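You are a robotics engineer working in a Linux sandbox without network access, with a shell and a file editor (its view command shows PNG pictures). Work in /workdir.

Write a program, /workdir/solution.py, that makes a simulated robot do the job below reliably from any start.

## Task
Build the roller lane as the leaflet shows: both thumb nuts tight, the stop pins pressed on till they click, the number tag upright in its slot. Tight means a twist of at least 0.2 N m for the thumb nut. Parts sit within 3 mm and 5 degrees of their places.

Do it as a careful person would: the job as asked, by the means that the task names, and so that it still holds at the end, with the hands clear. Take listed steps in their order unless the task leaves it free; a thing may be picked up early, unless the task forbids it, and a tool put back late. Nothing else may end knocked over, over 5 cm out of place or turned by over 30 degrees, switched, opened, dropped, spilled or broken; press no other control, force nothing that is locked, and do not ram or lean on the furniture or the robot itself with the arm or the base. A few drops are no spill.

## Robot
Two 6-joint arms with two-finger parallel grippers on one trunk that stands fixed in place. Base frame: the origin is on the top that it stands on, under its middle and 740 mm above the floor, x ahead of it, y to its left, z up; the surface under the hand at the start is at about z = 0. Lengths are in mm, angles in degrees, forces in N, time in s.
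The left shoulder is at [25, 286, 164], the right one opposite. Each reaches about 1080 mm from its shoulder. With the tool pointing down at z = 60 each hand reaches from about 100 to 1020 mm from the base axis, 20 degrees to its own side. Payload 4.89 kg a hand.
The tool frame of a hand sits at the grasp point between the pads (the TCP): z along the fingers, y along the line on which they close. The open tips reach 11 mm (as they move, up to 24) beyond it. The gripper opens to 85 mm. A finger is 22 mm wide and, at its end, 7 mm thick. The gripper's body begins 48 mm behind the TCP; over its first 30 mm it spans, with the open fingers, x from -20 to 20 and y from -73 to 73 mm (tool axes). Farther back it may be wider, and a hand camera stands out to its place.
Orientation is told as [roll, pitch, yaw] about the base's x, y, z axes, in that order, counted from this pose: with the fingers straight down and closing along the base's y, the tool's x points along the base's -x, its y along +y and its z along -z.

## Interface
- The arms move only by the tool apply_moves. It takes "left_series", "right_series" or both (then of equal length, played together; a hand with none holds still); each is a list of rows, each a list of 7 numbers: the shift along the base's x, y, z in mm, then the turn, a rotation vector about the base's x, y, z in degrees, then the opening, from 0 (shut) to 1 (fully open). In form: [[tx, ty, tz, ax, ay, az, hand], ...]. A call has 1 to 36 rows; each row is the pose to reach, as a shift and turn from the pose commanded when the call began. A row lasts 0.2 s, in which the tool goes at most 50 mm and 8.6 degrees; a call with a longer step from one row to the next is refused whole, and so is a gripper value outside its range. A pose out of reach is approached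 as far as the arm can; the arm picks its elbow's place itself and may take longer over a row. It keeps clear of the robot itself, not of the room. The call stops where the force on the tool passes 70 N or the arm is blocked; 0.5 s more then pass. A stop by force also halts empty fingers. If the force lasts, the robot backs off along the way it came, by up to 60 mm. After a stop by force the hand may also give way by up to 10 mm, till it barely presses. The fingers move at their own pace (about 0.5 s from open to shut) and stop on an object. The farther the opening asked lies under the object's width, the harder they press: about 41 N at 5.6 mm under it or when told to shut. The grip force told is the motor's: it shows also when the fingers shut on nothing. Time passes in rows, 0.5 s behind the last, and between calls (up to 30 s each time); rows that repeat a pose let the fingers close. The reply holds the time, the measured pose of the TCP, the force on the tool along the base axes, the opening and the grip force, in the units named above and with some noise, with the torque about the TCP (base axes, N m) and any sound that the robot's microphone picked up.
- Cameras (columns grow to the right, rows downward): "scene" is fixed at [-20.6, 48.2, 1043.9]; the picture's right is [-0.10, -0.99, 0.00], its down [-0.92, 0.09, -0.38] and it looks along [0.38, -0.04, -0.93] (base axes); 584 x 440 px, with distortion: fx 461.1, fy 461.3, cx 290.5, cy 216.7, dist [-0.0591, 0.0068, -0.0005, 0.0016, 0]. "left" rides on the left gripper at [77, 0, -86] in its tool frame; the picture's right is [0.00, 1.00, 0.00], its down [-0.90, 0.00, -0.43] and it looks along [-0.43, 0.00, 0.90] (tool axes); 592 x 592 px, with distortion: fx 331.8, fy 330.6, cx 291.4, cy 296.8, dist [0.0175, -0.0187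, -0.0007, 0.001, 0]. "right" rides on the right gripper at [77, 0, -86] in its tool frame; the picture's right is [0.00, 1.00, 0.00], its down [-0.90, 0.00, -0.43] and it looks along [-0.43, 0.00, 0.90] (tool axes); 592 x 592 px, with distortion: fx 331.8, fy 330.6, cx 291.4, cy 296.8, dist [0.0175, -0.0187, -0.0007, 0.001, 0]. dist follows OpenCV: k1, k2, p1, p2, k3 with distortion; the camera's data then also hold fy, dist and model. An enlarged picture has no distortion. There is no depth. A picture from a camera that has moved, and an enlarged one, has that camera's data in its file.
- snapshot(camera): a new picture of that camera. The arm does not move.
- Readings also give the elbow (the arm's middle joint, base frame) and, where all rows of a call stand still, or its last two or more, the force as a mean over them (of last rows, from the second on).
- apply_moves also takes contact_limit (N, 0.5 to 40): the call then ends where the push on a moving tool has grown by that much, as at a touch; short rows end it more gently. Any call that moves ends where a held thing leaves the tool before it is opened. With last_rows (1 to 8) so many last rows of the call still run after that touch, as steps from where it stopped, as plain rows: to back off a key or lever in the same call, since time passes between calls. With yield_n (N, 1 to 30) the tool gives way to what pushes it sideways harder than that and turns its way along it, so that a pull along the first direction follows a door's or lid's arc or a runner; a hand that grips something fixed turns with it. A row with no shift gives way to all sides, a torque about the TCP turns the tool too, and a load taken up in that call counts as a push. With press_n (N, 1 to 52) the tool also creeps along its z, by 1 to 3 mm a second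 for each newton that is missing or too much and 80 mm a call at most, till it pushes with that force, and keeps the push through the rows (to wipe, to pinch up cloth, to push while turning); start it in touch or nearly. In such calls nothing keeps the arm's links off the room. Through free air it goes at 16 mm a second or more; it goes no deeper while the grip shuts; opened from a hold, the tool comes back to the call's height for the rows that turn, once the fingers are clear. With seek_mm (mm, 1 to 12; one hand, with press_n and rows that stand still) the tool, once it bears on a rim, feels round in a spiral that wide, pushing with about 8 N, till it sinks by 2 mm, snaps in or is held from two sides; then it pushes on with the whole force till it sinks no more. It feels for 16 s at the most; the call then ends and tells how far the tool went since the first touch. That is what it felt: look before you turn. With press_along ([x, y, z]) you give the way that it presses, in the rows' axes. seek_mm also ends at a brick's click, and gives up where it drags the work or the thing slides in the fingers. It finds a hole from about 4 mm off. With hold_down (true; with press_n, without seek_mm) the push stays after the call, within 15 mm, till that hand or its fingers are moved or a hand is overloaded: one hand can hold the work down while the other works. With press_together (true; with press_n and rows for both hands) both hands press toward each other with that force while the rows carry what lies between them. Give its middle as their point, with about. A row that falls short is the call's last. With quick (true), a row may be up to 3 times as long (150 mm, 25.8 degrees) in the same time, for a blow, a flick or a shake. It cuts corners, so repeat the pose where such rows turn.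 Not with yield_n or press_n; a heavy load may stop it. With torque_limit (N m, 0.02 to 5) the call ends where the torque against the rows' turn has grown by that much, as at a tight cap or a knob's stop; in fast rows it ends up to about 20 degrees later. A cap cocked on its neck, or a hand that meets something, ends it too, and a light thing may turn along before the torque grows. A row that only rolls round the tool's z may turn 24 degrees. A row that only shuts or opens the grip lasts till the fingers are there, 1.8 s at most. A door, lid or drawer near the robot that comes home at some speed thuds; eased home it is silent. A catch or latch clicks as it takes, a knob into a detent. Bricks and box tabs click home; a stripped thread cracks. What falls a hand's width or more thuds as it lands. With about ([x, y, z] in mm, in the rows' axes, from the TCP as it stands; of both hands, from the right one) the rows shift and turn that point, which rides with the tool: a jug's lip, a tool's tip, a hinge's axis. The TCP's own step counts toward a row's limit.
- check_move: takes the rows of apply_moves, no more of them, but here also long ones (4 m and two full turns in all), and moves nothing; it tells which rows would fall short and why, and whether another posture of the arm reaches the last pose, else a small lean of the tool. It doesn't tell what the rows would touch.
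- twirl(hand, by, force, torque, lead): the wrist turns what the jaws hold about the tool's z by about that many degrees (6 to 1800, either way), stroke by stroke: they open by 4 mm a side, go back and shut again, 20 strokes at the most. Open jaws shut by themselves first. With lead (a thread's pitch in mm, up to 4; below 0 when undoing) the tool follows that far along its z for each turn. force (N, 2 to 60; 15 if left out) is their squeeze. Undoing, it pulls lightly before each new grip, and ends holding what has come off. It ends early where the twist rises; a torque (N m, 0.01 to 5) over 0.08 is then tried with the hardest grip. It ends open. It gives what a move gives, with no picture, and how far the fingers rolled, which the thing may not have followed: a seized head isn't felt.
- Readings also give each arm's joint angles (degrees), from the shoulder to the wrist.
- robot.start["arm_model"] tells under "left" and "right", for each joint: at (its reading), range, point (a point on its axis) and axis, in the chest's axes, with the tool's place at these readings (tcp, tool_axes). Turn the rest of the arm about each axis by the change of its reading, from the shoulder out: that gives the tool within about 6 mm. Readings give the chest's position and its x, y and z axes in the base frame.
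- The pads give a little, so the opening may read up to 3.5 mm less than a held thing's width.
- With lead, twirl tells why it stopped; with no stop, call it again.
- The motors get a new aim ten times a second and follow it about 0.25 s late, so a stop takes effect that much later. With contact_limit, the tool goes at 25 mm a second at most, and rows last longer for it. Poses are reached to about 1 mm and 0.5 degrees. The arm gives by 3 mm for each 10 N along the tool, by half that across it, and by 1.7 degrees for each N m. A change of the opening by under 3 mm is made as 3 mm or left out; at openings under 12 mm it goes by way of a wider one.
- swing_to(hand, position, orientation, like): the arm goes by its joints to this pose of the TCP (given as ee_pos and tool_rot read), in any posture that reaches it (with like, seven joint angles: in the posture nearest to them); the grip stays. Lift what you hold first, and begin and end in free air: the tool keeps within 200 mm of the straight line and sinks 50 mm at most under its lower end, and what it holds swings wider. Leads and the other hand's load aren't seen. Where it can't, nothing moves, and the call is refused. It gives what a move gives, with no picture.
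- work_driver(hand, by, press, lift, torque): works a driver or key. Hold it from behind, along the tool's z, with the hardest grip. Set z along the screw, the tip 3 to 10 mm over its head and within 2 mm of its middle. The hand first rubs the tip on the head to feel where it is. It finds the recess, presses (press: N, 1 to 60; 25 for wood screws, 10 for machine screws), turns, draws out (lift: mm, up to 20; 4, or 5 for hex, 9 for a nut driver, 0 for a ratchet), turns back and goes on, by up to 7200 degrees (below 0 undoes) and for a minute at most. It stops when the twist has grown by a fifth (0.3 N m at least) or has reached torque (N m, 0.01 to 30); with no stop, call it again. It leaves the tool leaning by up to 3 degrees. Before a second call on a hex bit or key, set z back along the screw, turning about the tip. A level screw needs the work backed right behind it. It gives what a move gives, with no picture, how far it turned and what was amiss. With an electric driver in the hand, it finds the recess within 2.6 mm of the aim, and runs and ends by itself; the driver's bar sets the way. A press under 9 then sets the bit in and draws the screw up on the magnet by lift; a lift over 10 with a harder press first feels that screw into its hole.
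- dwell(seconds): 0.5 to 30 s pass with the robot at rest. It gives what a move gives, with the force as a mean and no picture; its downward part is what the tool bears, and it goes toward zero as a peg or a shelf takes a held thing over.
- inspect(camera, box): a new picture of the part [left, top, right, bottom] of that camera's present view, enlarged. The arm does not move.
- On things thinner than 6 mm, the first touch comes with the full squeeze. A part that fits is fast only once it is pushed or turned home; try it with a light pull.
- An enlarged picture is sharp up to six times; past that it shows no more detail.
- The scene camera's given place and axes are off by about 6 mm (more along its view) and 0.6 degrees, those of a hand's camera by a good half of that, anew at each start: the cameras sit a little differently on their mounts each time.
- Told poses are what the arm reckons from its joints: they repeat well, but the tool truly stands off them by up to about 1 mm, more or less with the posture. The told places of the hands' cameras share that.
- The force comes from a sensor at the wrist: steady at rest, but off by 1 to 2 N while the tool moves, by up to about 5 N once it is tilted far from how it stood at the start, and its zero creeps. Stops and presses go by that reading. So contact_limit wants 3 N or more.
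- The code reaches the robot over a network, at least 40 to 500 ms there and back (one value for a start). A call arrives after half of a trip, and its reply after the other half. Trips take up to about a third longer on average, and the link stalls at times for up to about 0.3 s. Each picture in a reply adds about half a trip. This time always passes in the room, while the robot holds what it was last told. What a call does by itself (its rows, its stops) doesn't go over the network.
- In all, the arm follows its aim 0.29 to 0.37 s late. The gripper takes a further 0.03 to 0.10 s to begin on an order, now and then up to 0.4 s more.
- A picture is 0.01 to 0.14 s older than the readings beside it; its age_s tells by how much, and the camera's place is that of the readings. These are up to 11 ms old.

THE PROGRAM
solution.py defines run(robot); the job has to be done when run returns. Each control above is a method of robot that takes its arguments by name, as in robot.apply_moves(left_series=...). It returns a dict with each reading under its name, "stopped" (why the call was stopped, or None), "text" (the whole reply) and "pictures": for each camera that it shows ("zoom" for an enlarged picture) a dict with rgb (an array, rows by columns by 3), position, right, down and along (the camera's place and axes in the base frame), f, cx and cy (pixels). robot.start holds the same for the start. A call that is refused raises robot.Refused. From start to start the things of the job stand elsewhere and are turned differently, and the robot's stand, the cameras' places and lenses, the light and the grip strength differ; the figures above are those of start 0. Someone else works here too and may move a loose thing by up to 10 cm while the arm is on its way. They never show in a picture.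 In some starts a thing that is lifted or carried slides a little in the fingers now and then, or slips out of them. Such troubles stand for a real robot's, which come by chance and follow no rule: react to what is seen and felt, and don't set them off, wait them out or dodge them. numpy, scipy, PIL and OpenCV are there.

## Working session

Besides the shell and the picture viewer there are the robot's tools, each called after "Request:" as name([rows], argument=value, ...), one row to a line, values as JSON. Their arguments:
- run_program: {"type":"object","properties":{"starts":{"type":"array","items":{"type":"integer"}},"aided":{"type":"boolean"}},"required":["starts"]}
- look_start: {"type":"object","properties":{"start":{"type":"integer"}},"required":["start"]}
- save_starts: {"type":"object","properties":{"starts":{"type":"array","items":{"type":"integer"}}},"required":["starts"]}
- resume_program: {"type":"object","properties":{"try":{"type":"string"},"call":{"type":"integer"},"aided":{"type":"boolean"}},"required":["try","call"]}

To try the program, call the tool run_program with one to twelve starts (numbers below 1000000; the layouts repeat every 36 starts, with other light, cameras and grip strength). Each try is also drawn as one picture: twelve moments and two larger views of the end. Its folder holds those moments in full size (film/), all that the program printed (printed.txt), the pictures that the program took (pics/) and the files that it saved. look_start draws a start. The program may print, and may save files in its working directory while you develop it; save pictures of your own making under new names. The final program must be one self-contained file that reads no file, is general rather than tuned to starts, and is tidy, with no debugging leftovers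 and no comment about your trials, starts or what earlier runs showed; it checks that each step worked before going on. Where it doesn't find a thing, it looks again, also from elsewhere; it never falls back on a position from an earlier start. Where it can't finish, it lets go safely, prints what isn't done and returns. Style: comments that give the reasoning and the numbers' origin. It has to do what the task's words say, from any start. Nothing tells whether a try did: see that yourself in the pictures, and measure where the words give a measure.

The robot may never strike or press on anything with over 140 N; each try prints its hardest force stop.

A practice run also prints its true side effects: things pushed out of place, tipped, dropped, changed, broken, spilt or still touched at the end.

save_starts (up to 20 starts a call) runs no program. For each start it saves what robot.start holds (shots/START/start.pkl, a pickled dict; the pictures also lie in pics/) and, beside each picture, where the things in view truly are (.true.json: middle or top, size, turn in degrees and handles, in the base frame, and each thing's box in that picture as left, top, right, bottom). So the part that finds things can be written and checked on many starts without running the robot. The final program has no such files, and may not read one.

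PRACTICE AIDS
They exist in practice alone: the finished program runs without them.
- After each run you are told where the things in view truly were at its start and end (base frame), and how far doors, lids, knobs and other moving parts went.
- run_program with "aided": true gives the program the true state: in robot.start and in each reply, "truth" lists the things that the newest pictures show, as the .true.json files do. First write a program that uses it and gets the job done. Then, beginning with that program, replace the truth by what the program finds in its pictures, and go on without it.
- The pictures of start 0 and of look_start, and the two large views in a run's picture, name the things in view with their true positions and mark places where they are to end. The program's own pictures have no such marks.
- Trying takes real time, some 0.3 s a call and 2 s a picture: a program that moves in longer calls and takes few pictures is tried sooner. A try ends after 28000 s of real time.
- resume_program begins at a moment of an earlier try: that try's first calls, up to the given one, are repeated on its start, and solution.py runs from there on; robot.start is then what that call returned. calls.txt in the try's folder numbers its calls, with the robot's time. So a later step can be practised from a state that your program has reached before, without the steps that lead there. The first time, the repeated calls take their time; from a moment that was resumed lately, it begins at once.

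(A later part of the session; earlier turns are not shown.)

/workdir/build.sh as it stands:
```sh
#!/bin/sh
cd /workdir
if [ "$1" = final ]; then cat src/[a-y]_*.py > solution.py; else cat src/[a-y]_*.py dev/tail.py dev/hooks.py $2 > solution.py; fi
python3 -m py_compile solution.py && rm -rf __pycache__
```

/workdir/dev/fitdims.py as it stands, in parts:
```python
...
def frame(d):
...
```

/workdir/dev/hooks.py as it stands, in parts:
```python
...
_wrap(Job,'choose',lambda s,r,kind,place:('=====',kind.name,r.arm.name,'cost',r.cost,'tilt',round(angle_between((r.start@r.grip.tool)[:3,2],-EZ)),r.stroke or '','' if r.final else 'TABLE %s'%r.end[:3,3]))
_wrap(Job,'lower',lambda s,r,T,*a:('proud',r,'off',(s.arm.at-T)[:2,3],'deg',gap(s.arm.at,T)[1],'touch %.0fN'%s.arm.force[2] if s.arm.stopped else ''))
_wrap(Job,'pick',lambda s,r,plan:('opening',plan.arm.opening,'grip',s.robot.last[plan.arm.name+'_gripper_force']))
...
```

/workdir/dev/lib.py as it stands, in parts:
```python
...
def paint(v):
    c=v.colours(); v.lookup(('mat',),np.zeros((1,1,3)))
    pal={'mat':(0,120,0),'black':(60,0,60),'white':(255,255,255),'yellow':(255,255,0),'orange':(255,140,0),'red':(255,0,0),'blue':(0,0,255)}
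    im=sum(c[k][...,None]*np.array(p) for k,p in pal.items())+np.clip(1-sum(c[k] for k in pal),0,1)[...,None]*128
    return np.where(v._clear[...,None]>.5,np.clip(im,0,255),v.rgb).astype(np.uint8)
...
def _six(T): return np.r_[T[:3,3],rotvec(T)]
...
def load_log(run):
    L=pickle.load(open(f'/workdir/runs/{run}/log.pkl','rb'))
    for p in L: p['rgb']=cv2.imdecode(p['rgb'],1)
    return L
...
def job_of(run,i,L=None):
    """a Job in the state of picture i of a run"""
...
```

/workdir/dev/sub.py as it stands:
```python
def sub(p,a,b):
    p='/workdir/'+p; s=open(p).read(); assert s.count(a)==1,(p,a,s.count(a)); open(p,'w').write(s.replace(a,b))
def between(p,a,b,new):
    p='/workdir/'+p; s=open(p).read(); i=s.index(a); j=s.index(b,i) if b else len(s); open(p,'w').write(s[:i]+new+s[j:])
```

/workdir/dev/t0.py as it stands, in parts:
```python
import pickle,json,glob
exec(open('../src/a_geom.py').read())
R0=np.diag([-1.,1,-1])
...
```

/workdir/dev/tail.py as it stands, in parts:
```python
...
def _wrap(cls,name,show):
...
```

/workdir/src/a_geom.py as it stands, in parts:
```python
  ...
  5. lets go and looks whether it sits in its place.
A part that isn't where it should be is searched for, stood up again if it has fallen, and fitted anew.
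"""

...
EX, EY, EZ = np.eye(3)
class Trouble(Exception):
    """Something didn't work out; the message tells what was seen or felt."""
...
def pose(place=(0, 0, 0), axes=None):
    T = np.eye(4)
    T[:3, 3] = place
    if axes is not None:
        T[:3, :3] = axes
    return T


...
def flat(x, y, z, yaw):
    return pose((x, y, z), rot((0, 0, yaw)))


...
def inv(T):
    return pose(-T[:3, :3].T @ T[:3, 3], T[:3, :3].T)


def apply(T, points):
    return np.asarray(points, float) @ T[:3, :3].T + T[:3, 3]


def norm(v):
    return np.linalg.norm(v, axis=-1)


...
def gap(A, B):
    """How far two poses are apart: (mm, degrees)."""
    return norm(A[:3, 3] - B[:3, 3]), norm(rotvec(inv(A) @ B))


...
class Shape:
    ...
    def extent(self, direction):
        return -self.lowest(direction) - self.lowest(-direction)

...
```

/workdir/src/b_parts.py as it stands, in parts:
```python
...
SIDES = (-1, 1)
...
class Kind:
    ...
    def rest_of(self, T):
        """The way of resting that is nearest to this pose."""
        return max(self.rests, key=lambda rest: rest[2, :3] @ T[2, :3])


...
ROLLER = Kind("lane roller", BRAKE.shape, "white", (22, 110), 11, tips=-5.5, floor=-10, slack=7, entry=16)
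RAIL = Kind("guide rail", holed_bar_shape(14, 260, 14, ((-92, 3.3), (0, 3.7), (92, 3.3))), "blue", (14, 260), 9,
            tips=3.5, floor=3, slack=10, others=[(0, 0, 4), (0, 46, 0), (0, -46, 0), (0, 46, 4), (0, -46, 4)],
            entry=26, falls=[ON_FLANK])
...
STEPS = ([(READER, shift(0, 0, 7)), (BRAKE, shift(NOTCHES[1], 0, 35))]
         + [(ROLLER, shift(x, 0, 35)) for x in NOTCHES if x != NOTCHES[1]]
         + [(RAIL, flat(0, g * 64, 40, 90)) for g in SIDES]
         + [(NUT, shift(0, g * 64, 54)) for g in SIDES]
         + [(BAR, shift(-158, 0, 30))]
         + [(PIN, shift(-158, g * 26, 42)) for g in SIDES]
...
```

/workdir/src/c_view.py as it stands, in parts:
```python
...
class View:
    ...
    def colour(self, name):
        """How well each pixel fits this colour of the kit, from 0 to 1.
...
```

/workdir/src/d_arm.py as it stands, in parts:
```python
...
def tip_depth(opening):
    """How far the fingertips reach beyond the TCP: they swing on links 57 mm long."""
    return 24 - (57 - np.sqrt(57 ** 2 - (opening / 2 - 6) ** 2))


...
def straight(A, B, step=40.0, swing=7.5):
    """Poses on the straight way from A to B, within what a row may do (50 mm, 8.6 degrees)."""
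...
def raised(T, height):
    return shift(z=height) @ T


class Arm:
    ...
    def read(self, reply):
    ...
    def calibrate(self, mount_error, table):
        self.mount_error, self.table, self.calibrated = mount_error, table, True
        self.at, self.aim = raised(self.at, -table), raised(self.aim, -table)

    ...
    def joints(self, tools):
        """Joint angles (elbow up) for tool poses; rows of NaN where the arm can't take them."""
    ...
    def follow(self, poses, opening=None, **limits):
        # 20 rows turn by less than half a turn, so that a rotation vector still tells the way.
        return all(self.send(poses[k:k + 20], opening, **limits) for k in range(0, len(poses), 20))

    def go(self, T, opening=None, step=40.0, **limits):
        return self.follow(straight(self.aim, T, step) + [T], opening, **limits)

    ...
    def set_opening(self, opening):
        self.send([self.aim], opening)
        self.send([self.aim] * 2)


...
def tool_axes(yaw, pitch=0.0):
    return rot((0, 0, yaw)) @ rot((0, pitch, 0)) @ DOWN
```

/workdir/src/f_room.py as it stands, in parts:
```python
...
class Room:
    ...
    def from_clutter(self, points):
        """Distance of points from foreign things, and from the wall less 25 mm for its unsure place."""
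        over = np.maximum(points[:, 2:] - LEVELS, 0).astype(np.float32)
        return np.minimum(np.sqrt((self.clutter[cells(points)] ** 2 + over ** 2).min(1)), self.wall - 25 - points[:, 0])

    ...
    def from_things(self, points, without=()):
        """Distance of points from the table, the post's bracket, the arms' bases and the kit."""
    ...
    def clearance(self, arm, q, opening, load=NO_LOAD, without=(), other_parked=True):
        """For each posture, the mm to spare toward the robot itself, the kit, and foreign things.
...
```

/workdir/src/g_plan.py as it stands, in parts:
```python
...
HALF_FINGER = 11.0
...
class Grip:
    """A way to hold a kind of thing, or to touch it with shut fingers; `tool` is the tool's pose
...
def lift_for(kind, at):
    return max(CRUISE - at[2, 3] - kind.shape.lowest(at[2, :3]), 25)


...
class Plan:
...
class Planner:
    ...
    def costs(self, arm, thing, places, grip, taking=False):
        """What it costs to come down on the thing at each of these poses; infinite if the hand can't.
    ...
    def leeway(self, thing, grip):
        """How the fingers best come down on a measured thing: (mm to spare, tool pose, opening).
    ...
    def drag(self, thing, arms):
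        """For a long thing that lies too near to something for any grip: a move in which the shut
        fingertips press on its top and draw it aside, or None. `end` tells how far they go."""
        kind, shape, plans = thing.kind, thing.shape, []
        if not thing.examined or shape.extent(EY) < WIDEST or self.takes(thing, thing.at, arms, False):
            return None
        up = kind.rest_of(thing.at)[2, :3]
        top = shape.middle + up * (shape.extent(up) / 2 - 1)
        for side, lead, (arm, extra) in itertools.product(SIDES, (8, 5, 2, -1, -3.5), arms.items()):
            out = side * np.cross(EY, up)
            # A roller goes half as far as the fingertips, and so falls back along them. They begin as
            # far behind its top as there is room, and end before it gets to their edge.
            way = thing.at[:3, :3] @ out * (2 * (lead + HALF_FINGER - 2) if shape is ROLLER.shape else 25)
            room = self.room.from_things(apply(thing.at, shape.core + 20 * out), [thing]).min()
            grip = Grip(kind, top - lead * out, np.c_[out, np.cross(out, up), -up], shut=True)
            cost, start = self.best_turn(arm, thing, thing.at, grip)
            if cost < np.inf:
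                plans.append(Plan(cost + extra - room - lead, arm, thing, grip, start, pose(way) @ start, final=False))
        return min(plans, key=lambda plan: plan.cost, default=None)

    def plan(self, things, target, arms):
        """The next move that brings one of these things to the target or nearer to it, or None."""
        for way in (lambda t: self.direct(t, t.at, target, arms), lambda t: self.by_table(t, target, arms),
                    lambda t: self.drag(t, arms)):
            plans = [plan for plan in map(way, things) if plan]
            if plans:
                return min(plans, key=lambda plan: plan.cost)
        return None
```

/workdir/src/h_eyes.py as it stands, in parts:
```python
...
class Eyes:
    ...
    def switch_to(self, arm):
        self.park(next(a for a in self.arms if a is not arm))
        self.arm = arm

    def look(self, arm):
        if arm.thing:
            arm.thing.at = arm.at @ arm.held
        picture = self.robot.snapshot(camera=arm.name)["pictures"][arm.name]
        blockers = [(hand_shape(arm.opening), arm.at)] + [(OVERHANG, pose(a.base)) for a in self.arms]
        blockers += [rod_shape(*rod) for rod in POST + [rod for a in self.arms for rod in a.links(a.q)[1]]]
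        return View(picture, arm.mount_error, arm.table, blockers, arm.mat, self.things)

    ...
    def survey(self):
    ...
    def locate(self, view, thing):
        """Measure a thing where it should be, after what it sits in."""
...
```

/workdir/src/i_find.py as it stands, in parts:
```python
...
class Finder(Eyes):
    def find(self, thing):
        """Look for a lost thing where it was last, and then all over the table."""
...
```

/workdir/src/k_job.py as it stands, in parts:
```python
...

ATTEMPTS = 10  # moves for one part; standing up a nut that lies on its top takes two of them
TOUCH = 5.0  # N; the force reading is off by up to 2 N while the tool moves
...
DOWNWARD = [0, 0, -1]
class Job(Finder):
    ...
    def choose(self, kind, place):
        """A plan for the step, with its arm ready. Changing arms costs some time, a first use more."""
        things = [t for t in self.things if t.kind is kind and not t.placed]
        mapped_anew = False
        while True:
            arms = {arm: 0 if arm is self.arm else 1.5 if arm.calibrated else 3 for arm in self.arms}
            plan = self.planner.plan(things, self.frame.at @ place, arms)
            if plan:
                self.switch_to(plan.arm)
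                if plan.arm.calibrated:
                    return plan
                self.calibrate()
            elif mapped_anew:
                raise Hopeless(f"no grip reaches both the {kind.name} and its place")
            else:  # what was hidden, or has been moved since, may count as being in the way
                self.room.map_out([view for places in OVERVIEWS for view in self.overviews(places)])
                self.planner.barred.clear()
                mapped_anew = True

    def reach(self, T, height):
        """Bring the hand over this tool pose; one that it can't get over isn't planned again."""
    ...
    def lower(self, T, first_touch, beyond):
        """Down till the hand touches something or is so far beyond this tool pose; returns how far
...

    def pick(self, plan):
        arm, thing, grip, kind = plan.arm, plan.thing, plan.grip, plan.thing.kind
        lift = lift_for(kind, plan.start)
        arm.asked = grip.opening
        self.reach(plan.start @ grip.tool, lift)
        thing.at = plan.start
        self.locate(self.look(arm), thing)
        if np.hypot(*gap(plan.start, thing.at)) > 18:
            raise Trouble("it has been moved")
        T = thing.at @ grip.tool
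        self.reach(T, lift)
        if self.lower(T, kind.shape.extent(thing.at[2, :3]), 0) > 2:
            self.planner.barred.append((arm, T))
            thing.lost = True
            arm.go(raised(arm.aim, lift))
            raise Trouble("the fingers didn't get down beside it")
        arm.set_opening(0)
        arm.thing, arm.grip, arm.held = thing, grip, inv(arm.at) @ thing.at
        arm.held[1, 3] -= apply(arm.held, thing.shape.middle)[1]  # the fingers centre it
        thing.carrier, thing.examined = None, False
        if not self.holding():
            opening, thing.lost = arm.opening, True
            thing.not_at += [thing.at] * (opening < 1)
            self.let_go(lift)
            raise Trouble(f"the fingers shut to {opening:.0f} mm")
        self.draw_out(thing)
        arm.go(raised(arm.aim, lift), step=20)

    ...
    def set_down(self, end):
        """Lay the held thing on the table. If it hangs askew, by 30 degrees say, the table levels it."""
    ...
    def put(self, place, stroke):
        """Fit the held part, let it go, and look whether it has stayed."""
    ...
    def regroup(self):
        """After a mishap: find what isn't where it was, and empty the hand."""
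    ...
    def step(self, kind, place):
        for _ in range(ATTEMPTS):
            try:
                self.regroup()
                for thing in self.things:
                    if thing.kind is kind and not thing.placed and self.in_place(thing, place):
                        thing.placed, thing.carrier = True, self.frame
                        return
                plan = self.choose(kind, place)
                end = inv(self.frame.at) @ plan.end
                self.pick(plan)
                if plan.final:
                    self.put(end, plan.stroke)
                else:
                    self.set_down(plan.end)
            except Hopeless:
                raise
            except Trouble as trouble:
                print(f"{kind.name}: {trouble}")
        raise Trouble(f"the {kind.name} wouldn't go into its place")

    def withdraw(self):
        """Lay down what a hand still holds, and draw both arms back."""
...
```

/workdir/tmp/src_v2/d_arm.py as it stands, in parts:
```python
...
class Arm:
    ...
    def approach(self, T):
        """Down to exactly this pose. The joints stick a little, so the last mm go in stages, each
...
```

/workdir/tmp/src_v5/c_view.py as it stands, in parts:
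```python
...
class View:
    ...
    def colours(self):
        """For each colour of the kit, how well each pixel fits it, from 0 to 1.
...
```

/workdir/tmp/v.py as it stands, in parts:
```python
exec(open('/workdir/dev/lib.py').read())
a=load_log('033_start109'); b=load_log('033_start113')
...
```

```bash
cd /workdir && cat > tmp/e1.py <<'EOF'
exec(open('/workdir/dev/sub.py').read())
between('src/g_plan.py','        up = kind.rest_of(thing.at)[2, :3]\n','    def plan(self','''        up = thing.kind.rest_of(thing.at)[2, :3]
        top = shape.middle + up * (shape.extent(up) / 2 - 1)
        for side, hand, lead, arm in itertools.product(SIDES, SIDES, (8, 5, 2, -1, -3.5), arms):
            out = side * np.cross(EY, up)
            grip = Grip(thing.kind, top - lead * out, np.c_[hand * out, hand * np.cross(out, up), -up], shut=True)
            # A roller goes half as far as the fingertips, and so falls back along them. They begin as
            # far behind its top as there is room, and end before it gets to their edge.
            way = thing.at[:3, :3] @ out * (2 * (lead + HALF_FINGER - 2) if shape is ROLLER.shape else 25)
            aside = apply(thing.at, shape.core + 20 * out)
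            room = min(self.room.from_things(aside, [thing]).min(), self.room.from_clutter(aside).min())
            cost = self.costs(arm, thing, [thing.at], grip)[0] + arms[arm] - 2 * room - lead
            if cost < np.inf:
                plans.append(Plan(cost, arm, thing, grip, thing.at, pose(way) @ thing.at, final=False))
        return min(plans, key=lambda plan: plan.cost, default=None)

''')
sub('src/g_plan.py','kind, shape, plans = thing.kind, thing.shape, []','shape, plans = thing.shape, []')
sub('src/k_job.py','''            if plan:
                self.switch_to(plan.arm)
                if plan.arm.calibrated:
                    return plan
                self.calibrate()
            elif mapped_anew:
''','''            unsure = [t for t in things if not t.examined and not t.carrier]
            if plan:
                self.switch_to(plan.arm)
                if plan.arm.calibrated:
                    return plan
                self.calibrate()
            elif unsure:  # the overviews' places are off by some mm
                self.find(unsure[0])
            elif mapped_anew:
''')
between('src/k_job.py','    def pick(self, plan):','        arm.set_opening(0)\n        arm.thing, arm.grip','''    def approach(self, plan):
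        """Bring the hand over the thing and measure it; returns the tool pose to come down to."""
        arm, thing, lift = plan.arm, plan.thing, lift_for(plan.thing.kind, plan.start)
        arm.asked = plan.grip.opening
        self.reach(plan.start @ plan.grip.tool, lift)
        thing.at = plan.start
        self.locate(self.look(arm), thing)
        if np.hypot(*gap(plan.start, thing.at)) > 18:
            raise Trouble("it has been moved")
        spare, T, arm.asked = self.planner.leeway(thing, plan.grip)
        if spare < -2:
            raise Trouble("there is too little room beside it")
        self.reach(T, lift)
        return T

    def drag(self, plan):
        """Draw the thing aside under the shut fingertips."""
        arm, thing = plan.arm, plan.thing
        T, way = self.approach(plan), pose(plan.end[:3, 3] - plan.start[:3, 3])
        if abs(self.lower(T, 1, 3)) < 2.9:
            arm.follow([arm.aim] * 3 + straight(arm.aim, way @ arm.aim, 2), press_n=TOUCH, press_along=DOWNWARD)
        else:
            self.planner.barred.append((arm, T))
        arm.go(raised(arm.aim, lift_for(thing.kind, thing.at)), step=10)
        thing.lost = True

    def pick(self, plan):
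        arm, thing, grip, kind = plan.arm, plan.thing, plan.grip, plan.thing.kind
        T, lift = self.approach(plan), lift_for(kind, plan.start)
        if self.lower(T, kind.shape.extent(thing.at[2, :3]), 0) > 2:
            self.planner.barred.append((arm, T))
            thing.lost = True
            arm.go(raised(arm.aim, lift))
            raise Trouble("the fingers didn't get down beside it")
''')
sub('src/k_job.py','''                end = inv(self.frame.at) @ plan.end
                self.pick(plan)
                if plan.final:
                    self.put(end, plan.stroke)
                else:
                    self.set_down(plan.end)
''','''                if plan.final:
                    end = inv(self.frame.at) @ plan.end
                    self.pick(plan)
                    self.put(end, plan.stroke)
                elif plan.grip.width:
                    self.pick(plan)
                    self.set_down(plan.end)
                else:
                    self.drag(plan)
''')
sub('src/k_job.py','ATTEMPTS = 10  # moves for one part; standing up a nut that lies on its top takes two of them','ATTEMPTS = 12  # moves for one part; drawing a roller away from a wall takes three of them')
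sub('dev/hooks.py',"_wrap(Job,'lower'","_wrap(Job,'approach',lambda s,r,plan:None if norm((inv(plan.thing.at@plan.grip.tool)@r)[:3,3])<.1 and s.arm.asked==plan.grip.opening else ('CLOSE',(inv(plan.thing.at@plan.grip.tool)@r)[1,3],s.arm.asked,s.planner.leeway(plan.thing,plan.grip)[0]))\n_wrap(Job,'drag',lambda s,r,plan:(plan.end[:3,3]-plan.start[:3,3],))\n_wrap(Job,'lower'")
sub('dev/lib.py',"c=v.colours();","v.colour('mat'); c={k:v.colour(k) for k in v._colours};")
EOF
python3 tmp/e1.py; cat > dev/t43.py <<'EOF'
exec(open('/workdir/dev/lib.py').read())
def show(J,t,place):
    t0=time.time(); arms={a:0 for a in J.arms}; p=J.planner.plan([t],J.frame.at@place,arms)
    print('  ',p and (p.arm.name,round(p.cost,1),'final' if p.final else 'table' if p.grip.width else 'drag',_six(inv(p.start)@p.start@p.grip.tool).round(),(p.end-p.start)[:3,3].round()),'%.0fs'%(time.time()-t0))
    if p:
        at=t.at; t.at=p.start; r=J.planner.leeway(t,p.grip); print('      leeway',round(r[0],1),(inv(t.at@p.grip.tool)@r[1])[1,3].round(1),r[2]); t.at=at
L=load_log('033_start109'); J=job_of('033_start109',46,L); t=[t for t in J.things if t.kind is RAIL][1]
for t_ in J.things: t_.placed=False
print(t.at[:2,3]); show(J,t,STEPS[8][1]); t.examined=True; show(J,t,STEPS[8][1])
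t.at=flat(409,41,0,1); show(J,t,STEPS[8][1]); t.at=flat(400,41,0,1); show(J,t,STEPS[8][1])
L=load_log('033_start113'); J=job_of('033_start113',37,L); t=min(J.things,key=lambda t:norm(t.at[:2,3]-(332,-309))); t.examined=True
show(J,t,STEPS[6][1])
for g in (0,5,11,14,17): t.at=J.frame.at@flat(-100,-82-g,11,90); print(g); show(J,t,STEPS[6][1])
EOF
python3 dev/t43.py
```

```text
[405.81  44.14]
   ('right', np.float64(6.5), 'final', array([   0.,   46.,   27.,  127., -127.,   -0.]), array([-30., -92.,  40.])) 1s
      leeway 0.3 -3.0 24.000000000000057
   ('right', np.float64(6.5), 'final', array([   0.,   46.,   27.,  127., -127.,   -0.]), array([-30., -92.,  40.])) 1s
      leeway 0.3 -3.0 24.000000000000057
   ('left', np.float64(5.1), 'final', array([   0.,   46.,   31.,  127., -127.,   -0.]), array([-33., -89.,  40.])) 1s
      leeway 1.5 3.0 24.000000000000057
   ('left', np.float64(-16.9), 'drag', array([ -5.,  -0.,  37.,   0., 180.,   0.]), array([25.,  0.,  0.])) 5s
      leeway 2.0 0.0 0.0
   ('right', np.float64(2.4), 'table', array([  -0.,   25.,   17.,  127., -127.,    0.]), array([-13., 309.,   0.])) 2s
      leeway 2.0 0.0 29.0
0
   ('right', np.float64(-17.7), 'drag', array([ -1.,   0.,  34., 180.,   0.,   0.]), array([ 3., 16.,  0.])) 2s
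      leeway 1.0 0.0 0.0
5
   ('right', np.float64(-23.2), 'drag', array([  5.,  -0.,  34., 180.,   0.,   0.]), array([ 6., 27.,  0.])) 2s
      leeway -0.0 0.0 0.0
11
   ('right', np.float64(-27.7), 'drag', array([  8.,  -0.,  34., 180.,   0.,   0.]), array([ 7., 33.,  0.])) 2s
      leeway 2.0 0.0 0.0
14
   ('right', np.float64(-29.2), 'drag', array([  8.,  -0.,  34., 180.,   0.,   0.]), array([ 7., 33.,  0.])) 3s
      leeway 2.0 0.0 0.0
17
   ('right', np.float64(4.4), 'final', array([   0.,    4.,   18.,  122., -122.,   11.]), array([-231.,  -51.,   24.])) 0s
      leeway 0.5 1.5 29.000000000000025
```

```bash
cd /workdir && sed -i 's/arms\[arm\] - 2 \* room - lead$/arms[arm] - 2 * room - lead \/ 4/' src/g_plan.py && cat > dev/x7.py <<'EOF'
def _against(job,kind):
    """lay one thing against the frame's outer wall"""
    place=next(p for k,p in STEPS if k is kind)
    plan=job.choose(kind,place); arm,t=plan.arm,plan.thing; job.pick(plan)
    hw=t.shape.high[0]; best=[]
    for g,x,flip in itertools.product(SIDES,(-60,-25,10),(90,-90)):
        end=job.frame.at@flat(x,g*(71+hw+28),0,flip)@kind.rests[0]
        push=job.frame.at@flat(x,g*(71+2*hw+28+20),0,flip)@pose((0,0,4+tip_depth(0)),tool_axes(0 if 0 else 90))
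        c=job.planner.costs(arm,t,[end],plan.grip)[0]
        free=job.room.from_things(apply(end,t.shape.core*(4,1.6,0))*(1,1,0)+(0,0,9),[t]).min()
        q=arm.joints(push)
        if not np.isnan(q).any() and free>8 and (job.room.clearance(arm,q,0,without=[t])>0).all(): best.append((c,g,end,push))
    c,g,end,push=min(best,key=lambda b:b[0])
    job.set_down(end); arm.asked=0; job.reach(push,70); arm.go(push,step=10)
    arm.go(pose(-g*job.frame.at[:3,1]*41)@push,step=1.0,contact_limit=3)
    arm.go(pose(g*job.frame.at[:3,1]*6)@arm.aim,step=2); arm.go(raised(arm.aim,70))
    t.lost=True; t.at=pose(-g*job.frame.at[:3,1]*28)@end
    others=[o for o in job.things if o.kind is kind and o is not t and not o.placed]
    for o in others: o.placed=True
    job.step(kind,place)
    for o in others: o.placed=False
def _run(robot):
    job=Job(robot)
    job.survey()
    for kind in (ROLLER,RAIL):
        try: _against(job,kind)
        except (Trouble,ValueError) as e: print('failed',kind.name,e)
    job.withdraw()
EOF
./build.sh x dev/x7.py
```

```text
(no output)
```

Request:
run_program(starts=[7,8])

```text
start 7: the program ran to its end; ended at 1126 s after 389 calls; force stops 0; side effects: none; picture: runs/037_start7/film.png
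truly, at the start (base frame, mm): lane frame middle [327.0, 95.0, 33.0], turned -89.0 degrees; tag reader middle [335.0, 483.0, 8.0], turned 170.0 degrees; lane roller middle [280.0, -210.0, 24.0], turned -60.0 degrees; brake roller middle [364.0, -356.0, 24.0], turned -60.0 degrees; lane roller middle [301.0, -247.0, 24.0], turned -60.0 degrees; lane roller middle [322.0, -283.0, 24.0], turned -60.0 degrees; lane roller middle [343.0, -320.0, 24.0], turned -60.0 degrees; lane roller middle [385.0, -392.0, 24.0], turned -60.0 degrees; guide rail middle [500.0, 367.0, 7.0], turned -91.0 degrees; guide rail middle [472.0, 31.0, 7.0], turned 90.0 degrees; stop bar middle [410.0, 368.0, 6.0], turned -88.0 degrees; number tag middle [308.0, 356.0, 24.0], turned 21.0 degrees; thumb nut middle [125.0, 145.0, 9.0], turned -58.0 degrees; stop pin middle [472.0, 194.0, 11.0], turned -23.0 degrees; thumb nut middle [111.0, 258.0, 9.0], turned 4.0 degrees; stop pin middle [398.0, 509.0, 11.0], turned -53.0 degrees
truly, at the end (base frame, mm): lane frame middle [346.0, 95.0, 33.0], turned -89.0 degrees; tag reader middle [335.0, 483.0, 8.0], turned 170.0 degrees; lane roller middle [343.0, 182.0, 35.0], turned 91.0 degrees; brake roller middle [364.0, -356.0, 24.0], turned -60.0 degrees; lane roller middle [385.0, -392.0, 24.0], turned -60.0 degrees; guide rail middle [500.0, 367.0, 7.0], turned -91.0 degrees; guide rail middle [266.0, 127.0, 7.0], turned 91.0 degrees; stop bar middle [410.0, 368.0, 6.0], turned -88.0 degrees; number tag middle [308.0, 356.0, 24.0], turned 21.0 degrees; thumb nut middle [125.0, 145.0, 9.0], turned -58.0 degrees; stop pin middle [472.0, 194.0, 11.0], turned -23.0 degrees; thumb nut middle [111.0, 258.0, 9.0], turned 4.0 degrees; stop pin middle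 [398.0, 509.0, 11.0], turned -53.0 degrees
lane roller: it slipped out of the fingers
failed guide rail the guide rail isn't to be seen

start 8: the program ran to its end; ended at 1488 s after 433 calls; force stops 0; side effects: none; picture: runs/037_start8/film.png
truly, at the start (base frame, mm): lane frame middle [273.0, 79.0, 33.0], turned -87.0 degrees; tag reader middle [174.0, 460.0, 8.0], turned -166.0 degrees; lane roller middle [348.0, -161.0, 24.0], turned -80.0 degrees; brake roller middle [377.0, -326.0, 24.0], turned -80.0 degrees; lane roller middle [355.0, -202.0, 24.0], turned -80.0 degrees; lane roller middle [363.0, -244.0, 24.0], turned -80.0 degrees; lane roller middle [370.0, -285.0, 24.0], turned -80.0 degrees; lane roller middle [385.0, -368.0, 24.0], turned -80.0 degrees; guide rail middle [406.0, 134.0, 7.0], turned 85.0 degrees; guide rail middle [455.0, 163.0, 7.0], turned -94.0 degrees; stop bar middle [462.0, 466.0, 6.0], turned -145.0 degrees; number tag middle [226.0, 380.0, 24.0], turned -13.0 degrees; thumb nut middle [330.0, 413.0, 9.0], turned 176.0 degrees; thumb nut middle [345.0, 520.0, 9.0], turned 109.0 degrees; stop pin middle [368.0, 359.0, 11.0], turned 68.0 degrees; leaflet middle [583.0, 92.0, 133.0], turned -90.0 degrees
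truly, at the end (base frame, mm): lane frame middle [297.0, 80.0, 33.0], turned -87.0 degrees; tag reader middle [174.0, 460.0, 8.0], turned -166.0 degrees; lane roller middle [348.0, -161.0, 24.0], turned -80.0 degrees; lane roller middle [291.0, 167.0, 35.0], turned 93.0 degrees; guide rail middle [214.0, 109.0, 7.0], turned 93.0 degrees; guide rail middle [455.0, 163.0, 7.0], turned -94.0 degrees; stop bar middle [462.0, 466.0, 6.0], turned -145.0 degrees; number tag middle [226.0, 380.0, 24.0], turned -13.0 degrees; thumb nut middle [330.0, 413.0, 9.0], turned 176.0 degrees; stop pin middle [99.0, 283.0, 11.0], turned 7.0 degrees; thumb nut middle [345.0, 520.0, 9.0], turned 109.0 degrees; stop pin middle [368.0, 359.0, 11.0], turned 68.0 degrees
failed guide rail the guide rail isn't to be seen
```

```bash
cd /workdir && for s in 7 8; do echo "== $s"; grep -v "locate_frame\|locate \|in_hand" runs/037_start$s/notes.txt | cut -c1-150 | tail -n +5 | head -42; done
```

```text
== 7
  [40 99s] pick opening 21.6 grip 41.4
  [44 111s] lower proud 0.05 off [0.23 0.17] deg 0.18 touch 1N
  [47 115s] set_down [216.47 126.13  11.  ]
  [59 140s] EXAM #15 lane roller q 0.67 [244.8 126.7  11.4] [-0.   -0.01  1.  ] cpu 12
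  [88 226s] EXAM #25 lane roller q 0.63 [244.6 126.7  11.7] [0.   0.02 1.  ] cpu 11
  [94 243s] EXAM #28 lane roller q 0.23 [317.5 576.5  10.5] [-0.   -0.03  1.  ] cpu 3
  [100 252s] EXAM #31 lane roller q 0.23 [286.1 574.9   8.5] [-0.   -0.02  1.  ] cpu 3
  [108 274s] EXAM #34 lane roller q 0.75 [244.4 126.7  11.7] [-0.   -0.01  1.  ] cpu 11
  [108 274s] choose ===== lane roller right cost -19.73 tilt 0  TABLE [233.45 126.52  11.  ]
  [113 296s] lower proud 0.9 off [-0.09 -0.25] deg 0.1 touch 2N
  [115 301s] drag [-11.    -0.19   0.  ]
  [122 315s] EXAM #38 lane roller q 0.7 [239.9 126.8  11.4] [ 0.   -0.01  1.  ] cpu 12
  [122 315s] choose ===== lane roller right cost -21.37 tilt 0  TABLE [223.93 126.53  11.  ]
  [127 335s] lower proud 1.14 off [-0.    0.45] deg 0.16 touch 1N
  [129 340s] drag [-16.    -0.23   0.  ]
  [136 354s] EXAM #42 lane roller q 0.61 [231.4 126.7  11.1] [ 0.   -0.01  1.  ] cpu 11
  [165 438s] EXAM #52 lane roller q 0.7 [231.5 126.9  10.9] [-0.   -0.03  1.  ] cpu 12
  [165 438s] choose ===== lane roller right cost -23.33 tilt 0  TABLE [197.49 126.52  11.  ]
  [170 459s] lower proud 1.06 off [0.09 0.18] deg 0.36 touch 3N
  [172 466s] drag [-34.    -0.36   0.  ]
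  [179 481s] EXAM #56 lane roller q 0.65 [214.6 126.   11.3] [-0. -0.  1.] cpu 14
  [208 568s] EXAM #66 lane roller q 0.83 [214.6 126.3  10.2] [-0.   -0.04  1.  ] cpu 12
  [208 568s] choose ===== lane roller right cost 2.4 tilt 0  
  [214 593s] lower proud -1.59 off [ 0.01 -0.28] deg 0.26 
   STOP call 217 stopped in row 6 (right hand): the held thing left the tool; the commanded pose is now the [215.0, 125.8, 108.2]
  [217 597s] pick TROUBLE it slipped out of the fingers
  [223 606s] EXAM #70 lane roller q 0.7 [215.7 126.4  11.3] [-0.  0.  1.] cpu 10
  [223 606s] choose ===== lane roller right cost 2.64 tilt 0  
  [229 630s] lower proud -0.16 off [-0.07 -0.08] deg 0.22 
  [232 634s] pick opening 21.6 grip 41.9
  [237 643s] lower proud 0.77 off [-0.41 -0.1 ] deg 0.36 touch 2N
  [241 647s] put #73 [(0.7, array([ 0.1, -0.3,  0.5,  0.3])), (0.7, array([ 0.1, -0.3,  0.5,  0.3]))]
  [241 647s] choose ===== guide rail right cost 1.95 tilt 0  
  [246 658s] lower proud -0.38 off [ 0.43 -0.11] deg 0.4 
  [249 662s] pick opening 14.0 grip 41.3
  [254 677s] lower proud -0.01 off [0.08 0.26] deg 0.13 touch 4N
  [257 682s] set_down [220.12 126.04   0.05]
  [269 706s] EXAM #77 guide rail q 1.24 [248.6 126.6   7. ] [0.03 0.   1.  ] cpu 12
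  [269 706s] choose ===== guide rail right cost 9.01 tilt 0  TABLE [273.58 126.91   0.  ]
  [274 731s] lower proud 1.8 off [ 0.01 -0.23] deg 0.31 touch 2N
   SHORT call 276 right rows 10 gap [6.6 0.5] q [ 56.1  18.5 103.2 121.7  90.1  55.4] goal q [ 56.49  18.2  103.53 121.51  89.67  55.79] 
  [276 738s] drag [25.    0.32  0.  ]
== 8
  [40 118s] pick opening 21.8 grip 39.8
  [44 132s] lower proud 0.69 off [0.41 0.08] deg 0.2 touch 1N
  [47 138s] set_down [162.99 105.22  11.  ]
  [59 168s] EXAM #15 lane roller q 0.63 [191.5 104.9  11.5] [-0.    0.03  1.  ] cpu 14
  [88 270s] EXAM #25 lane roller q 0.64 [191.3 106.2  11.2] [-0.   -0.04  1.  ] cpu 11
  [94 291s] EXAM #28 lane roller q 0.42 [308.7 624.   10.3] [-0.   -0.04  1.  ] cpu 5
  [110 346s] calibrate left [ 2.73  1.86 -5.58  0.21  0.02 -0.01] 0.53  [0.89, 0.83, 0.85, 0.81, 0.8]
  [116 363s] EXAM #36 lane roller q 0.51 [412.6 625.8   8.7] [-0.    0.03  1.  ] cpu 7
  [123 390s] EXAM #39 lane roller q 0.88 [191.4 106.8  11.1] [-0.   -0.02  1.  ] cpu 14
  [123 390s] choose ===== lane roller left cost -19.71 tilt 0  TABLE [180.46 106.24  11.  ]
  [128 417s] lower proud -0.14 off [0.22 0.8 ] deg 0.19 touch 1N
  [130 422s] drag [-10.98  -0.6    0.  ]
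  [137 440s] EXAM #43 lane roller q 0.73 [187.5 106.1  11.3] [-0.    0.01  1.  ] cpu 11
  [137 440s] choose ===== lane roller left cost -21.09 tilt 0  TABLE [171.54 105.31  11.  ]
  [142 462s] lower proud -0.06 off [-0.06 -0.23] deg 0.16 touch 1N
  [144 468s] drag [-15.98  -0.74   0.  ]
  [151 485s] EXAM #47 lane roller q 0.63 [179.  105.   11.3] [-0.  0.  1.] cpu 10
  [175 560s] EXAM #57 lane roller q 0.76 [178.6 104.6  10.9] [ 0.   -0.03  1.  ] cpu 14
  [175 560s] choose ===== lane roller right cost -23.3 tilt 0  TABLE [144.64 102.95  11.  ]
  [180 588s] lower proud 0.89 off [0.01 0.2 ] deg 0.42 touch 2N
  [183 597s] drag [-33.96  -1.63   0.  ]
  [190 614s] EXAM #61 lane roller q 0.67 [161.6 103.2  10.4] [ 0.   -0.01  1.  ] cpu 11
  [219 712s] EXAM #71 lane roller q 0.82 [161.5 103.9  11. ] [ 0.   -0.02  1.  ] cpu 13
  [219 712s] choose ===== lane roller right cost 2.39 tilt 0  
  [225 742s] lower proud -1.87 off [ 0.1  -0.01] deg 0.22 
  [228 747s] pick opening 21.8 grip 40.4
  [233 759s] lower proud 0.41 off [0.12 0.33] deg 0.28 touch 1N
  [237 765s] put #74 [(0.69, array([ 0.2, -0.1,  0.4,  0.1])), (0.69, array([ 0.2, -0.1,  0.4,  0.1]))]
  [237 765s] choose ===== guide rail right cost 1.91 tilt 0  
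  [242 778s] lower proud -0.2 off [-0.42 -0.28] deg 0.48 
  [245 784s] pick opening 13.9 grip 39.7
  [250 801s] lower proud -0.21 off [-0.09 -0.04] deg 0.23 touch 1N
  [253 807s] set_down [167.29 105.54  -0.11]
  [265 837s] EXAM #78 guide rail q 1.21 [194.8 106.9   6.2] [-0. -0.  1.] cpu 12
  [265 837s] choose ===== guide rail right cost 10.24 tilt 0  TABLE [219.79 108.14  -0.  ]
  [270 865s] lower proud 1.57 off [-0.07 -0.51] deg 0.42 touch 1N
   SHORT call 272 right rows 10 gap [7.2 0.3] q [ 59.9  14.5 108.8 122.9  90.2  57.1] goal q [ 60.39  14.24 108.91 122.52  89.93  57.49] 
  [272 872s] drag [24.97  1.23 -0.  ]
  [279 890s] EXAM #82 guide rail q 0.63 [198.9 100.    6.6] [-0.97  0.01 -0.22] cpu 13
  [308 1000s] EXAM #92 guide rail q 0.56 [197.6 131.   41.4] [0.08 0.02 1.  ] cpu 13
  [315 1031s] EXAM #95 guide rail q 0.38 [212.2 123.4  45.5] [-0.04 -0.01  1.  ] cpu 12
  [322 1060s] EXAM #98 guide rail q 0.4 [214.8  89.   47.3] [-0.07 -0.    1.  ] cpu 12
```

```bash
cd /workdir && cat > tmp/e1.py <<'EOF'
exec(open('/workdir/dev/sub.py').read())
between('src/g_plan.py','        for side, hand, lead, arm in itertools.product(SIDES','    def plan(self','''        for side, hand, lead, arm in itertools.product(SIDES, SIDES, (8, 5, 2, -1, -3.5, -8), arms):
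            out = side * np.cross(EY, up)
            grip = Grip(thing.kind, top - lead * out, np.c_[hand * out, hand * np.cross(out, up), -up], shut=True)
            # A roller goes half as far as the fingertips, and so falls back along them. They begin as
            # far behind its top as there is room, and end before it gets to their edge.
            stroke = 2 * (lead + HALF_FINGER - 2) if shape is ROLLER.shape else 20
            passed = apply(thing.at, np.vstack([shape.core + mm * out for mm in (10, 18, 26)]))
            if stroke > 8 and min(self.room.from_things(passed, [thing]).min(), self.room.from_clutter(passed).min()) > 3:
                end = thing.at @ pose(stroke * out)
                cost = self.costs(arm, thing, [thing.at, end], grip).max() + arms[arm] - stroke / 8
                plans.append(Plan(cost, arm, thing, grip, thing.at, end, final=False))
        return min((plan for plan in plans if plan.cost < np.inf), key=lambda plan: plan.cost, default=None)

''')
sub('src/g_plan.py','''            if stroke > 8 and min(self.room.from_things(passed, [thing]).min(), self.room.from_clutter(passed).min()) > 3:
''','''            room = np.minimum(self.room.from_things(passed, [thing]), self.room.from_clutter(passed))
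            if stroke > 8 and room.min() > 3:
''')
sub('dev/x7.py','for kind in (ROLLER,RAIL):','for kind in (RAIL,):')
EOF
python3 tmp/e1.py; ./build.sh x dev/x7.py; python3 dev/t43.py 2>&1 | grep -v leeway | cut -c1-150
```

```text
[405.81  44.14]
   ('right', np.float64(6.5), 'final', array([   0.,   46.,   27.,  127., -127.,   -0.]), array([-30., -92.,  40.])) 1s
   ('right', np.float64(6.5), 'final', array([   0.,   46.,   27.,  127., -127.,   -0.]), array([-30., -92.,  40.])) 1s
   ('left', np.float64(5.1), 'final', array([   0.,   46.,   31.,  127., -127.,   -0.]), array([-33., -89.,  40.])) 1s
   ('left', np.float64(-2.4), 'drag', array([  8.,   0.,  37.,   0., 180.,   0.]), array([20.,  0.,  0.])) 5s
   ('right', np.float64(2.4), 'table', array([  -0.,   25.,   17.,  127., -127.,    0.]), array([-13., 309.,   0.])) 2s
0
   ('right', np.float64(-0.0), 'drag', array([ -3.,   0.,  34., 180.,   0.,   0.]), array([ 2., 11.,  0.])) 2s
5
   ('right', np.float64(-1.9), 'drag', array([ -1.,   0.,  34., 180.,   0.,   0.]), array([ 3., 16.,  0.])) 2s
11
   ('right', np.float64(-3.4), 'drag', array([  5.,  -0.,  34., 180.,   0.,   0.]), array([ 6., 27.,  0.])) 3s
14
   ('right', np.float64(-4.1), 'drag', array([  8.,  -0.,  34., 180.,   0.,   0.]), array([ 7., 33.,  0.])) 3s
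17
   ('right', np.float64(4.4), 'final', array([   0.,    4.,   18.,  122., -122.,   11.]), array([-231.,  -51.,   24.])) 0s
```

Request:
run_program(starts=[8])

```text
start 8: the program ran to its end; ended at 169 s after 51 calls; force stops 0; side effects: none; picture: runs/038_start8/film.png
truly, at the start (base frame, mm): lane frame middle [273.0, 79.0, 33.0], turned -87.0 degrees; tag reader middle [174.0, 460.0, 8.0], turned -166.0 degrees; lane roller middle [348.0, -161.0, 24.0], turned -80.0 degrees; brake roller middle [377.0, -326.0, 24.0], turned -80.0 degrees; lane roller middle [355.0, -202.0, 24.0], turned -80.0 degrees; lane roller middle [363.0, -244.0, 24.0], turned -80.0 degrees; lane roller middle [370.0, -285.0, 24.0], turned -80.0 degrees; lane roller middle [385.0, -368.0, 24.0], turned -80.0 degrees; guide rail middle [406.0, 134.0, 7.0], turned 85.0 degrees; guide rail middle [455.0, 163.0, 7.0], turned -94.0 degrees; stop bar middle [462.0, 466.0, 6.0], turned -145.0 degrees; number tag middle [226.0, 380.0, 24.0], turned -13.0 degrees; thumb nut middle [330.0, 413.0, 9.0], turned 176.0 degrees; thumb nut middle [345.0, 520.0, 9.0], turned 109.0 degrees; stop pin middle [368.0, 359.0, 11.0], turned 68.0 degrees; leaflet middle [583.0, 92.0, 133.0], turned -90.0 degrees
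truly, at the end (base frame, mm): lane frame middle [273.0, 79.0, 33.0], turned -87.0 degrees; tag reader middle [174.0, 460.0, 8.0], turned -166.0 degrees; lane roller middle [348.0, -161.0, 24.0], turned -80.0 degrees; brake roller middle [377.0, -326.0, 24.0], turned -80.0 degrees; lane roller middle [355.0, -202.0, 24.0], turned -80.0 degrees; lane roller middle [385.0, -368.0, 24.0], turned -80.0 degrees; guide rail middle [406.0, 133.0, 7.0], turned 85.0 degrees; guide rail middle [455.0, 163.0, 7.0], turned -94.0 degrees; stop bar middle [462.0, 466.0, 6.0], turned -145.0 degrees; number tag middle [226.0, 380.0, 24.0], turned -13.0 degrees; thumb nut middle [330.0, 413.0, 9.0], turned 176.0 degrees; stop pin middle [99.0, 283.0, 11.0], turned 7.0 degrees; thumb nut middle [345.0, 520.0, 9.0], turned 109.0 degrees; stop pin middle [368.0, 359.0, 11.0], turned 68.0 degrees
failed guide rail it slipped out of the fingers
```

```bash
cd /workdir && grep -v "locate_frame\|locate \|in_hand" runs/038_start8/notes.txt | cut -c1-150 | tail -n +7 | head -22
```

```text
  [48 143s] EXAM #15 guide rail q 1.2 [407.1 131.5   6.4] [-0.  0.  1.] cpu 12
cpu 40.31
```

```bash
cd /workdir && python3 - <<'EOF'
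exec(open('/workdir/dev/sub.py').read())
sub('dev/x7.py','''    for kind in (RAIL,):
        try: _against(job,kind)
''','''    for kind in (RAIL,RAIL,RAIL):
        try: job.regroup(); _against(job,kind); break
''')
EOF
./build.sh x dev/x7.py
```

```text
(no output)
```

Request:
run_program(starts=[8])

```text
start 8: the program ran to its end; ended at 326 s after 109 calls; force stops 0; side effects: none; picture: runs/039_start8/film.png
truly, at the start (base frame, mm): lane frame middle [273.0, 79.0, 33.0], turned -87.0 degrees; tag reader middle [174.0, 460.0, 8.0], turned -166.0 degrees; lane roller middle [348.0, -161.0, 24.0], turned -80.0 degrees; brake roller middle [377.0, -326.0, 24.0], turned -80.0 degrees; lane roller middle [355.0, -202.0, 24.0], turned -80.0 degrees; lane roller middle [363.0, -244.0, 24.0], turned -80.0 degrees; lane roller middle [370.0, -285.0, 24.0], turned -80.0 degrees; lane roller middle [385.0, -368.0, 24.0], turned -80.0 degrees; guide rail middle [406.0, 134.0, 7.0], turned 85.0 degrees; guide rail middle [455.0, 163.0, 7.0], turned -94.0 degrees; stop bar middle [462.0, 466.0, 6.0], turned -145.0 degrees; number tag middle [226.0, 380.0, 24.0], turned -13.0 degrees; thumb nut middle [330.0, 413.0, 9.0], turned 176.0 degrees; thumb nut middle [345.0, 520.0, 9.0], turned 109.0 degrees; stop pin middle [368.0, 359.0, 11.0], turned 68.0 degrees; leaflet middle [583.0, 92.0, 133.0], turned -90.0 degrees
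truly, at the end (base frame, mm): lane frame middle [273.0, 79.0, 33.0], turned -87.0 degrees; tag reader middle [174.0, 460.0, 8.0], turned -166.0 degrees; lane roller middle [348.0, -161.0, 24.0], turned -80.0 degrees; lane roller middle [355.0, -202.0, 24.0], turned -80.0 degrees; guide rail middle [211.0, 48.0, 47.0], turned 93.0 degrees; guide rail middle [455.0, 163.0, 7.0], turned -94.0 degrees; stop bar middle [462.0, 466.0, 6.0], turned -145.0 degrees; number tag middle [226.0, 380.0, 24.0], turned -13.0 degrees; thumb nut middle [330.0, 413.0, 9.0], turned 176.0 degrees; stop pin middle [99.0, 283.0, 11.0], turned 7.0 degrees; thumb nut middle [345.0, 520.0, 9.0], turned 109.0 degrees; stop pin middle [368.0, 359.0, 11.0], turned 68.0 degrees
failed guide rail the fingers didn't get down beside it
```

```bash
cd /workdir && grep -v "locate_frame\|locate \|in_hand" runs/039_start8/notes.txt | cut -c1-150 | tail -n +7 | head -28
```

```text
  [46 131s] choose ===== guide rail right cost 1.91 tilt 0  
  [52 160s] lower proud -0.22 off [ 0.01 -0.41] deg 0.15 
  [55 165s] pick opening 13.9 grip 39.7
  [60 182s] lower proud -0.57 off [-0.15  0.54] deg 0.1 touch 0N
  [63 188s] set_down [167.05 105.66   0.  ]
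  [75 218s] EXAM #19 guide rail q 0.96 [193.  107.5   5.6] [-0.26  0.    0.97] cpu 9
  [75 218s] choose ===== guide rail right cost -2.32 tilt 0  TABLE [172.96 106.52   0.06]
  [80 241s] lower proud 1.48 off [-0.22  0.18] deg 0.16 touch 2N
  [82 248s] drag [-19.98  -0.97   0.06]
  [89 266s] EXAM #23 guide rail q 1.11 [175.6 107.4   6.5] [-0.01 -0.    1.  ] cpu 12
  [89 266s] choose ===== guide rail right cost 3.99 tilt 0  
  [92 284s] approach CLOSE 3.0 24.0 1.5
  [94 290s] lower proud -2.27 off [ 0.3  -0.12] deg 0.16 
  [97 296s] pick opening 13.9 grip 39.8
  [102 307s] lower proud 0.19 off [0.11 0.24] deg 0.27 touch 1N
  [106 312s] put #26 [(0.96, array([ 0.1, -0.4, -0.2, -0.3])), (0.96, array([ 0.1, -0.4, -0.2, -0.3]))]
cpu 59.87
```

```bash
cd /workdir && head -9 runs/039_start8/notes.txt | cut -c1-190;  head -8 runs/038_start8/notes.txt | cut -c1-190
```

```text
  [20 48s] survey [-150, -165] 735.0 cpu 18
  [32 94s] calibrate right [ 0.64 -0.52  0.02 -0.29  0.13 -0.07] -0.92  [0.88, 0.74, 0.82, 0.84, 0.78]
  [32 94s] choose ===== guide rail right cost 1.91 tilt 0  
  [35 104s] locate #12 guide rail [0.81, 0.97, 0.97] 
  [38 112s] lower proud 6.54 off [0.26 0.01] deg 0.09 touch 1N
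  [39 114s] pick TROUBLE the fingers didn't get down beside it
  [46 131s] EXAM #15 guide rail q 1.14 [386.2  69.4   6.4] [-0.01  0.    1.  ] cpu 12
  [46 131s] choose ===== guide rail right cost 1.91 tilt 0  
  [49 152s] locate #16 guide rail [0.97, 0.97, 0.97] 
  [20 49s] survey [-150, -165] 735.0 cpu 24
  [32 101s] calibrate right [ 0.62 -0.25 -0.03 -0.26  0.14 -0.13] -0.79  [0.86, 0.74, 0.82, 0.81, 0.79]
  [32 101s] choose ===== guide rail right cost 1.91 tilt 0  
  [35 112s] locate #12 guide rail [0.39, 0.97, 0.97] 
  [38 120s] lower proud 0.28 off [0.42 0.41] deg 0.27 
   STOP call 41 stopped in row 5 (right hand): the held thing left the tool; the commanded pose is now the [406.6, 132.9, 110.2]
  [41 125s] pick TROUBLE it slipped out of the fingers
  [48 143s] EXAM #15 guide rail q 1.2 [407.1 131.5   6.4] [-0.  0.  1.] cpu 12
```

```bash
cd /workdir && cat > tmp/e1.py <<'EOF'
exec(open('/workdir/dev/sub.py').read())
sub('src/k_job.py','''        arm.go(raised(arm.aim, lift_for(thing.kind, thing.at)), step=10)
        thing.lost = True
''','''        arm.go(raised(arm.aim, lift_for(thing.kind, thing.at)), step=10)
        arm.aim = arm.at  # the press has shifted the pose from which rows count
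        thing.lost = True
''')
sub('src/a_geom.py','''A part that isn't where it should be is searched for, stood up again if it has fallen, and fitted anew.
''','''A part that isn't where it should be is searched for, stood up if it has fallen or drawn aside if it
lies against something, and fitted anew.
''')
EOF
python3 tmp/e1.py; ./build.sh; cp -r src tmp/src_v6; cat dev/t6.py | head -30
```

```text
exec(open('/workdir/dev/lib.py').read())
for s in eval(sys.argv[1]):
    room=true_room(s); P=Planner(room); out=[]; t0=time.time(); last=room.arms[0]
    for kind,goal in STEPS:
        G=room.frame.at@goal; c=[t for t in room.things if t.kind is kind and not t.placed]
        if not c: out.append(kind.name.split()[-1][:3]+'?'); continue
        for _ in range(3):
            p=P.plan(c,G,{a:0 if a is last else 1.5 for a in room.arms})
            if not p: out.append('!'+kind.name.split()[-1]); th=c[0]; break
            th=p.thing; tilt=round(angle_between(p.grip.tool[:3,2],-EZ)); last=p.arm
            out.append(p.arm.name[0].upper()+(str(tilt) if tilt else '')+('s' if p.grip.cost>tilt/10+.1 else '')+('(%.0f)'%p.cost if p.cost>7 else '')+('[%d]'%p.stroke if 0<p.stroke<135 else '')+('' if p.final else '>table'))
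            if p.final: break
            th.at=p.end
        th.at=G; th.placed=True
    print(s,' '.join(out),'%.0fs'%(time.time()-t0),flush=True)
```

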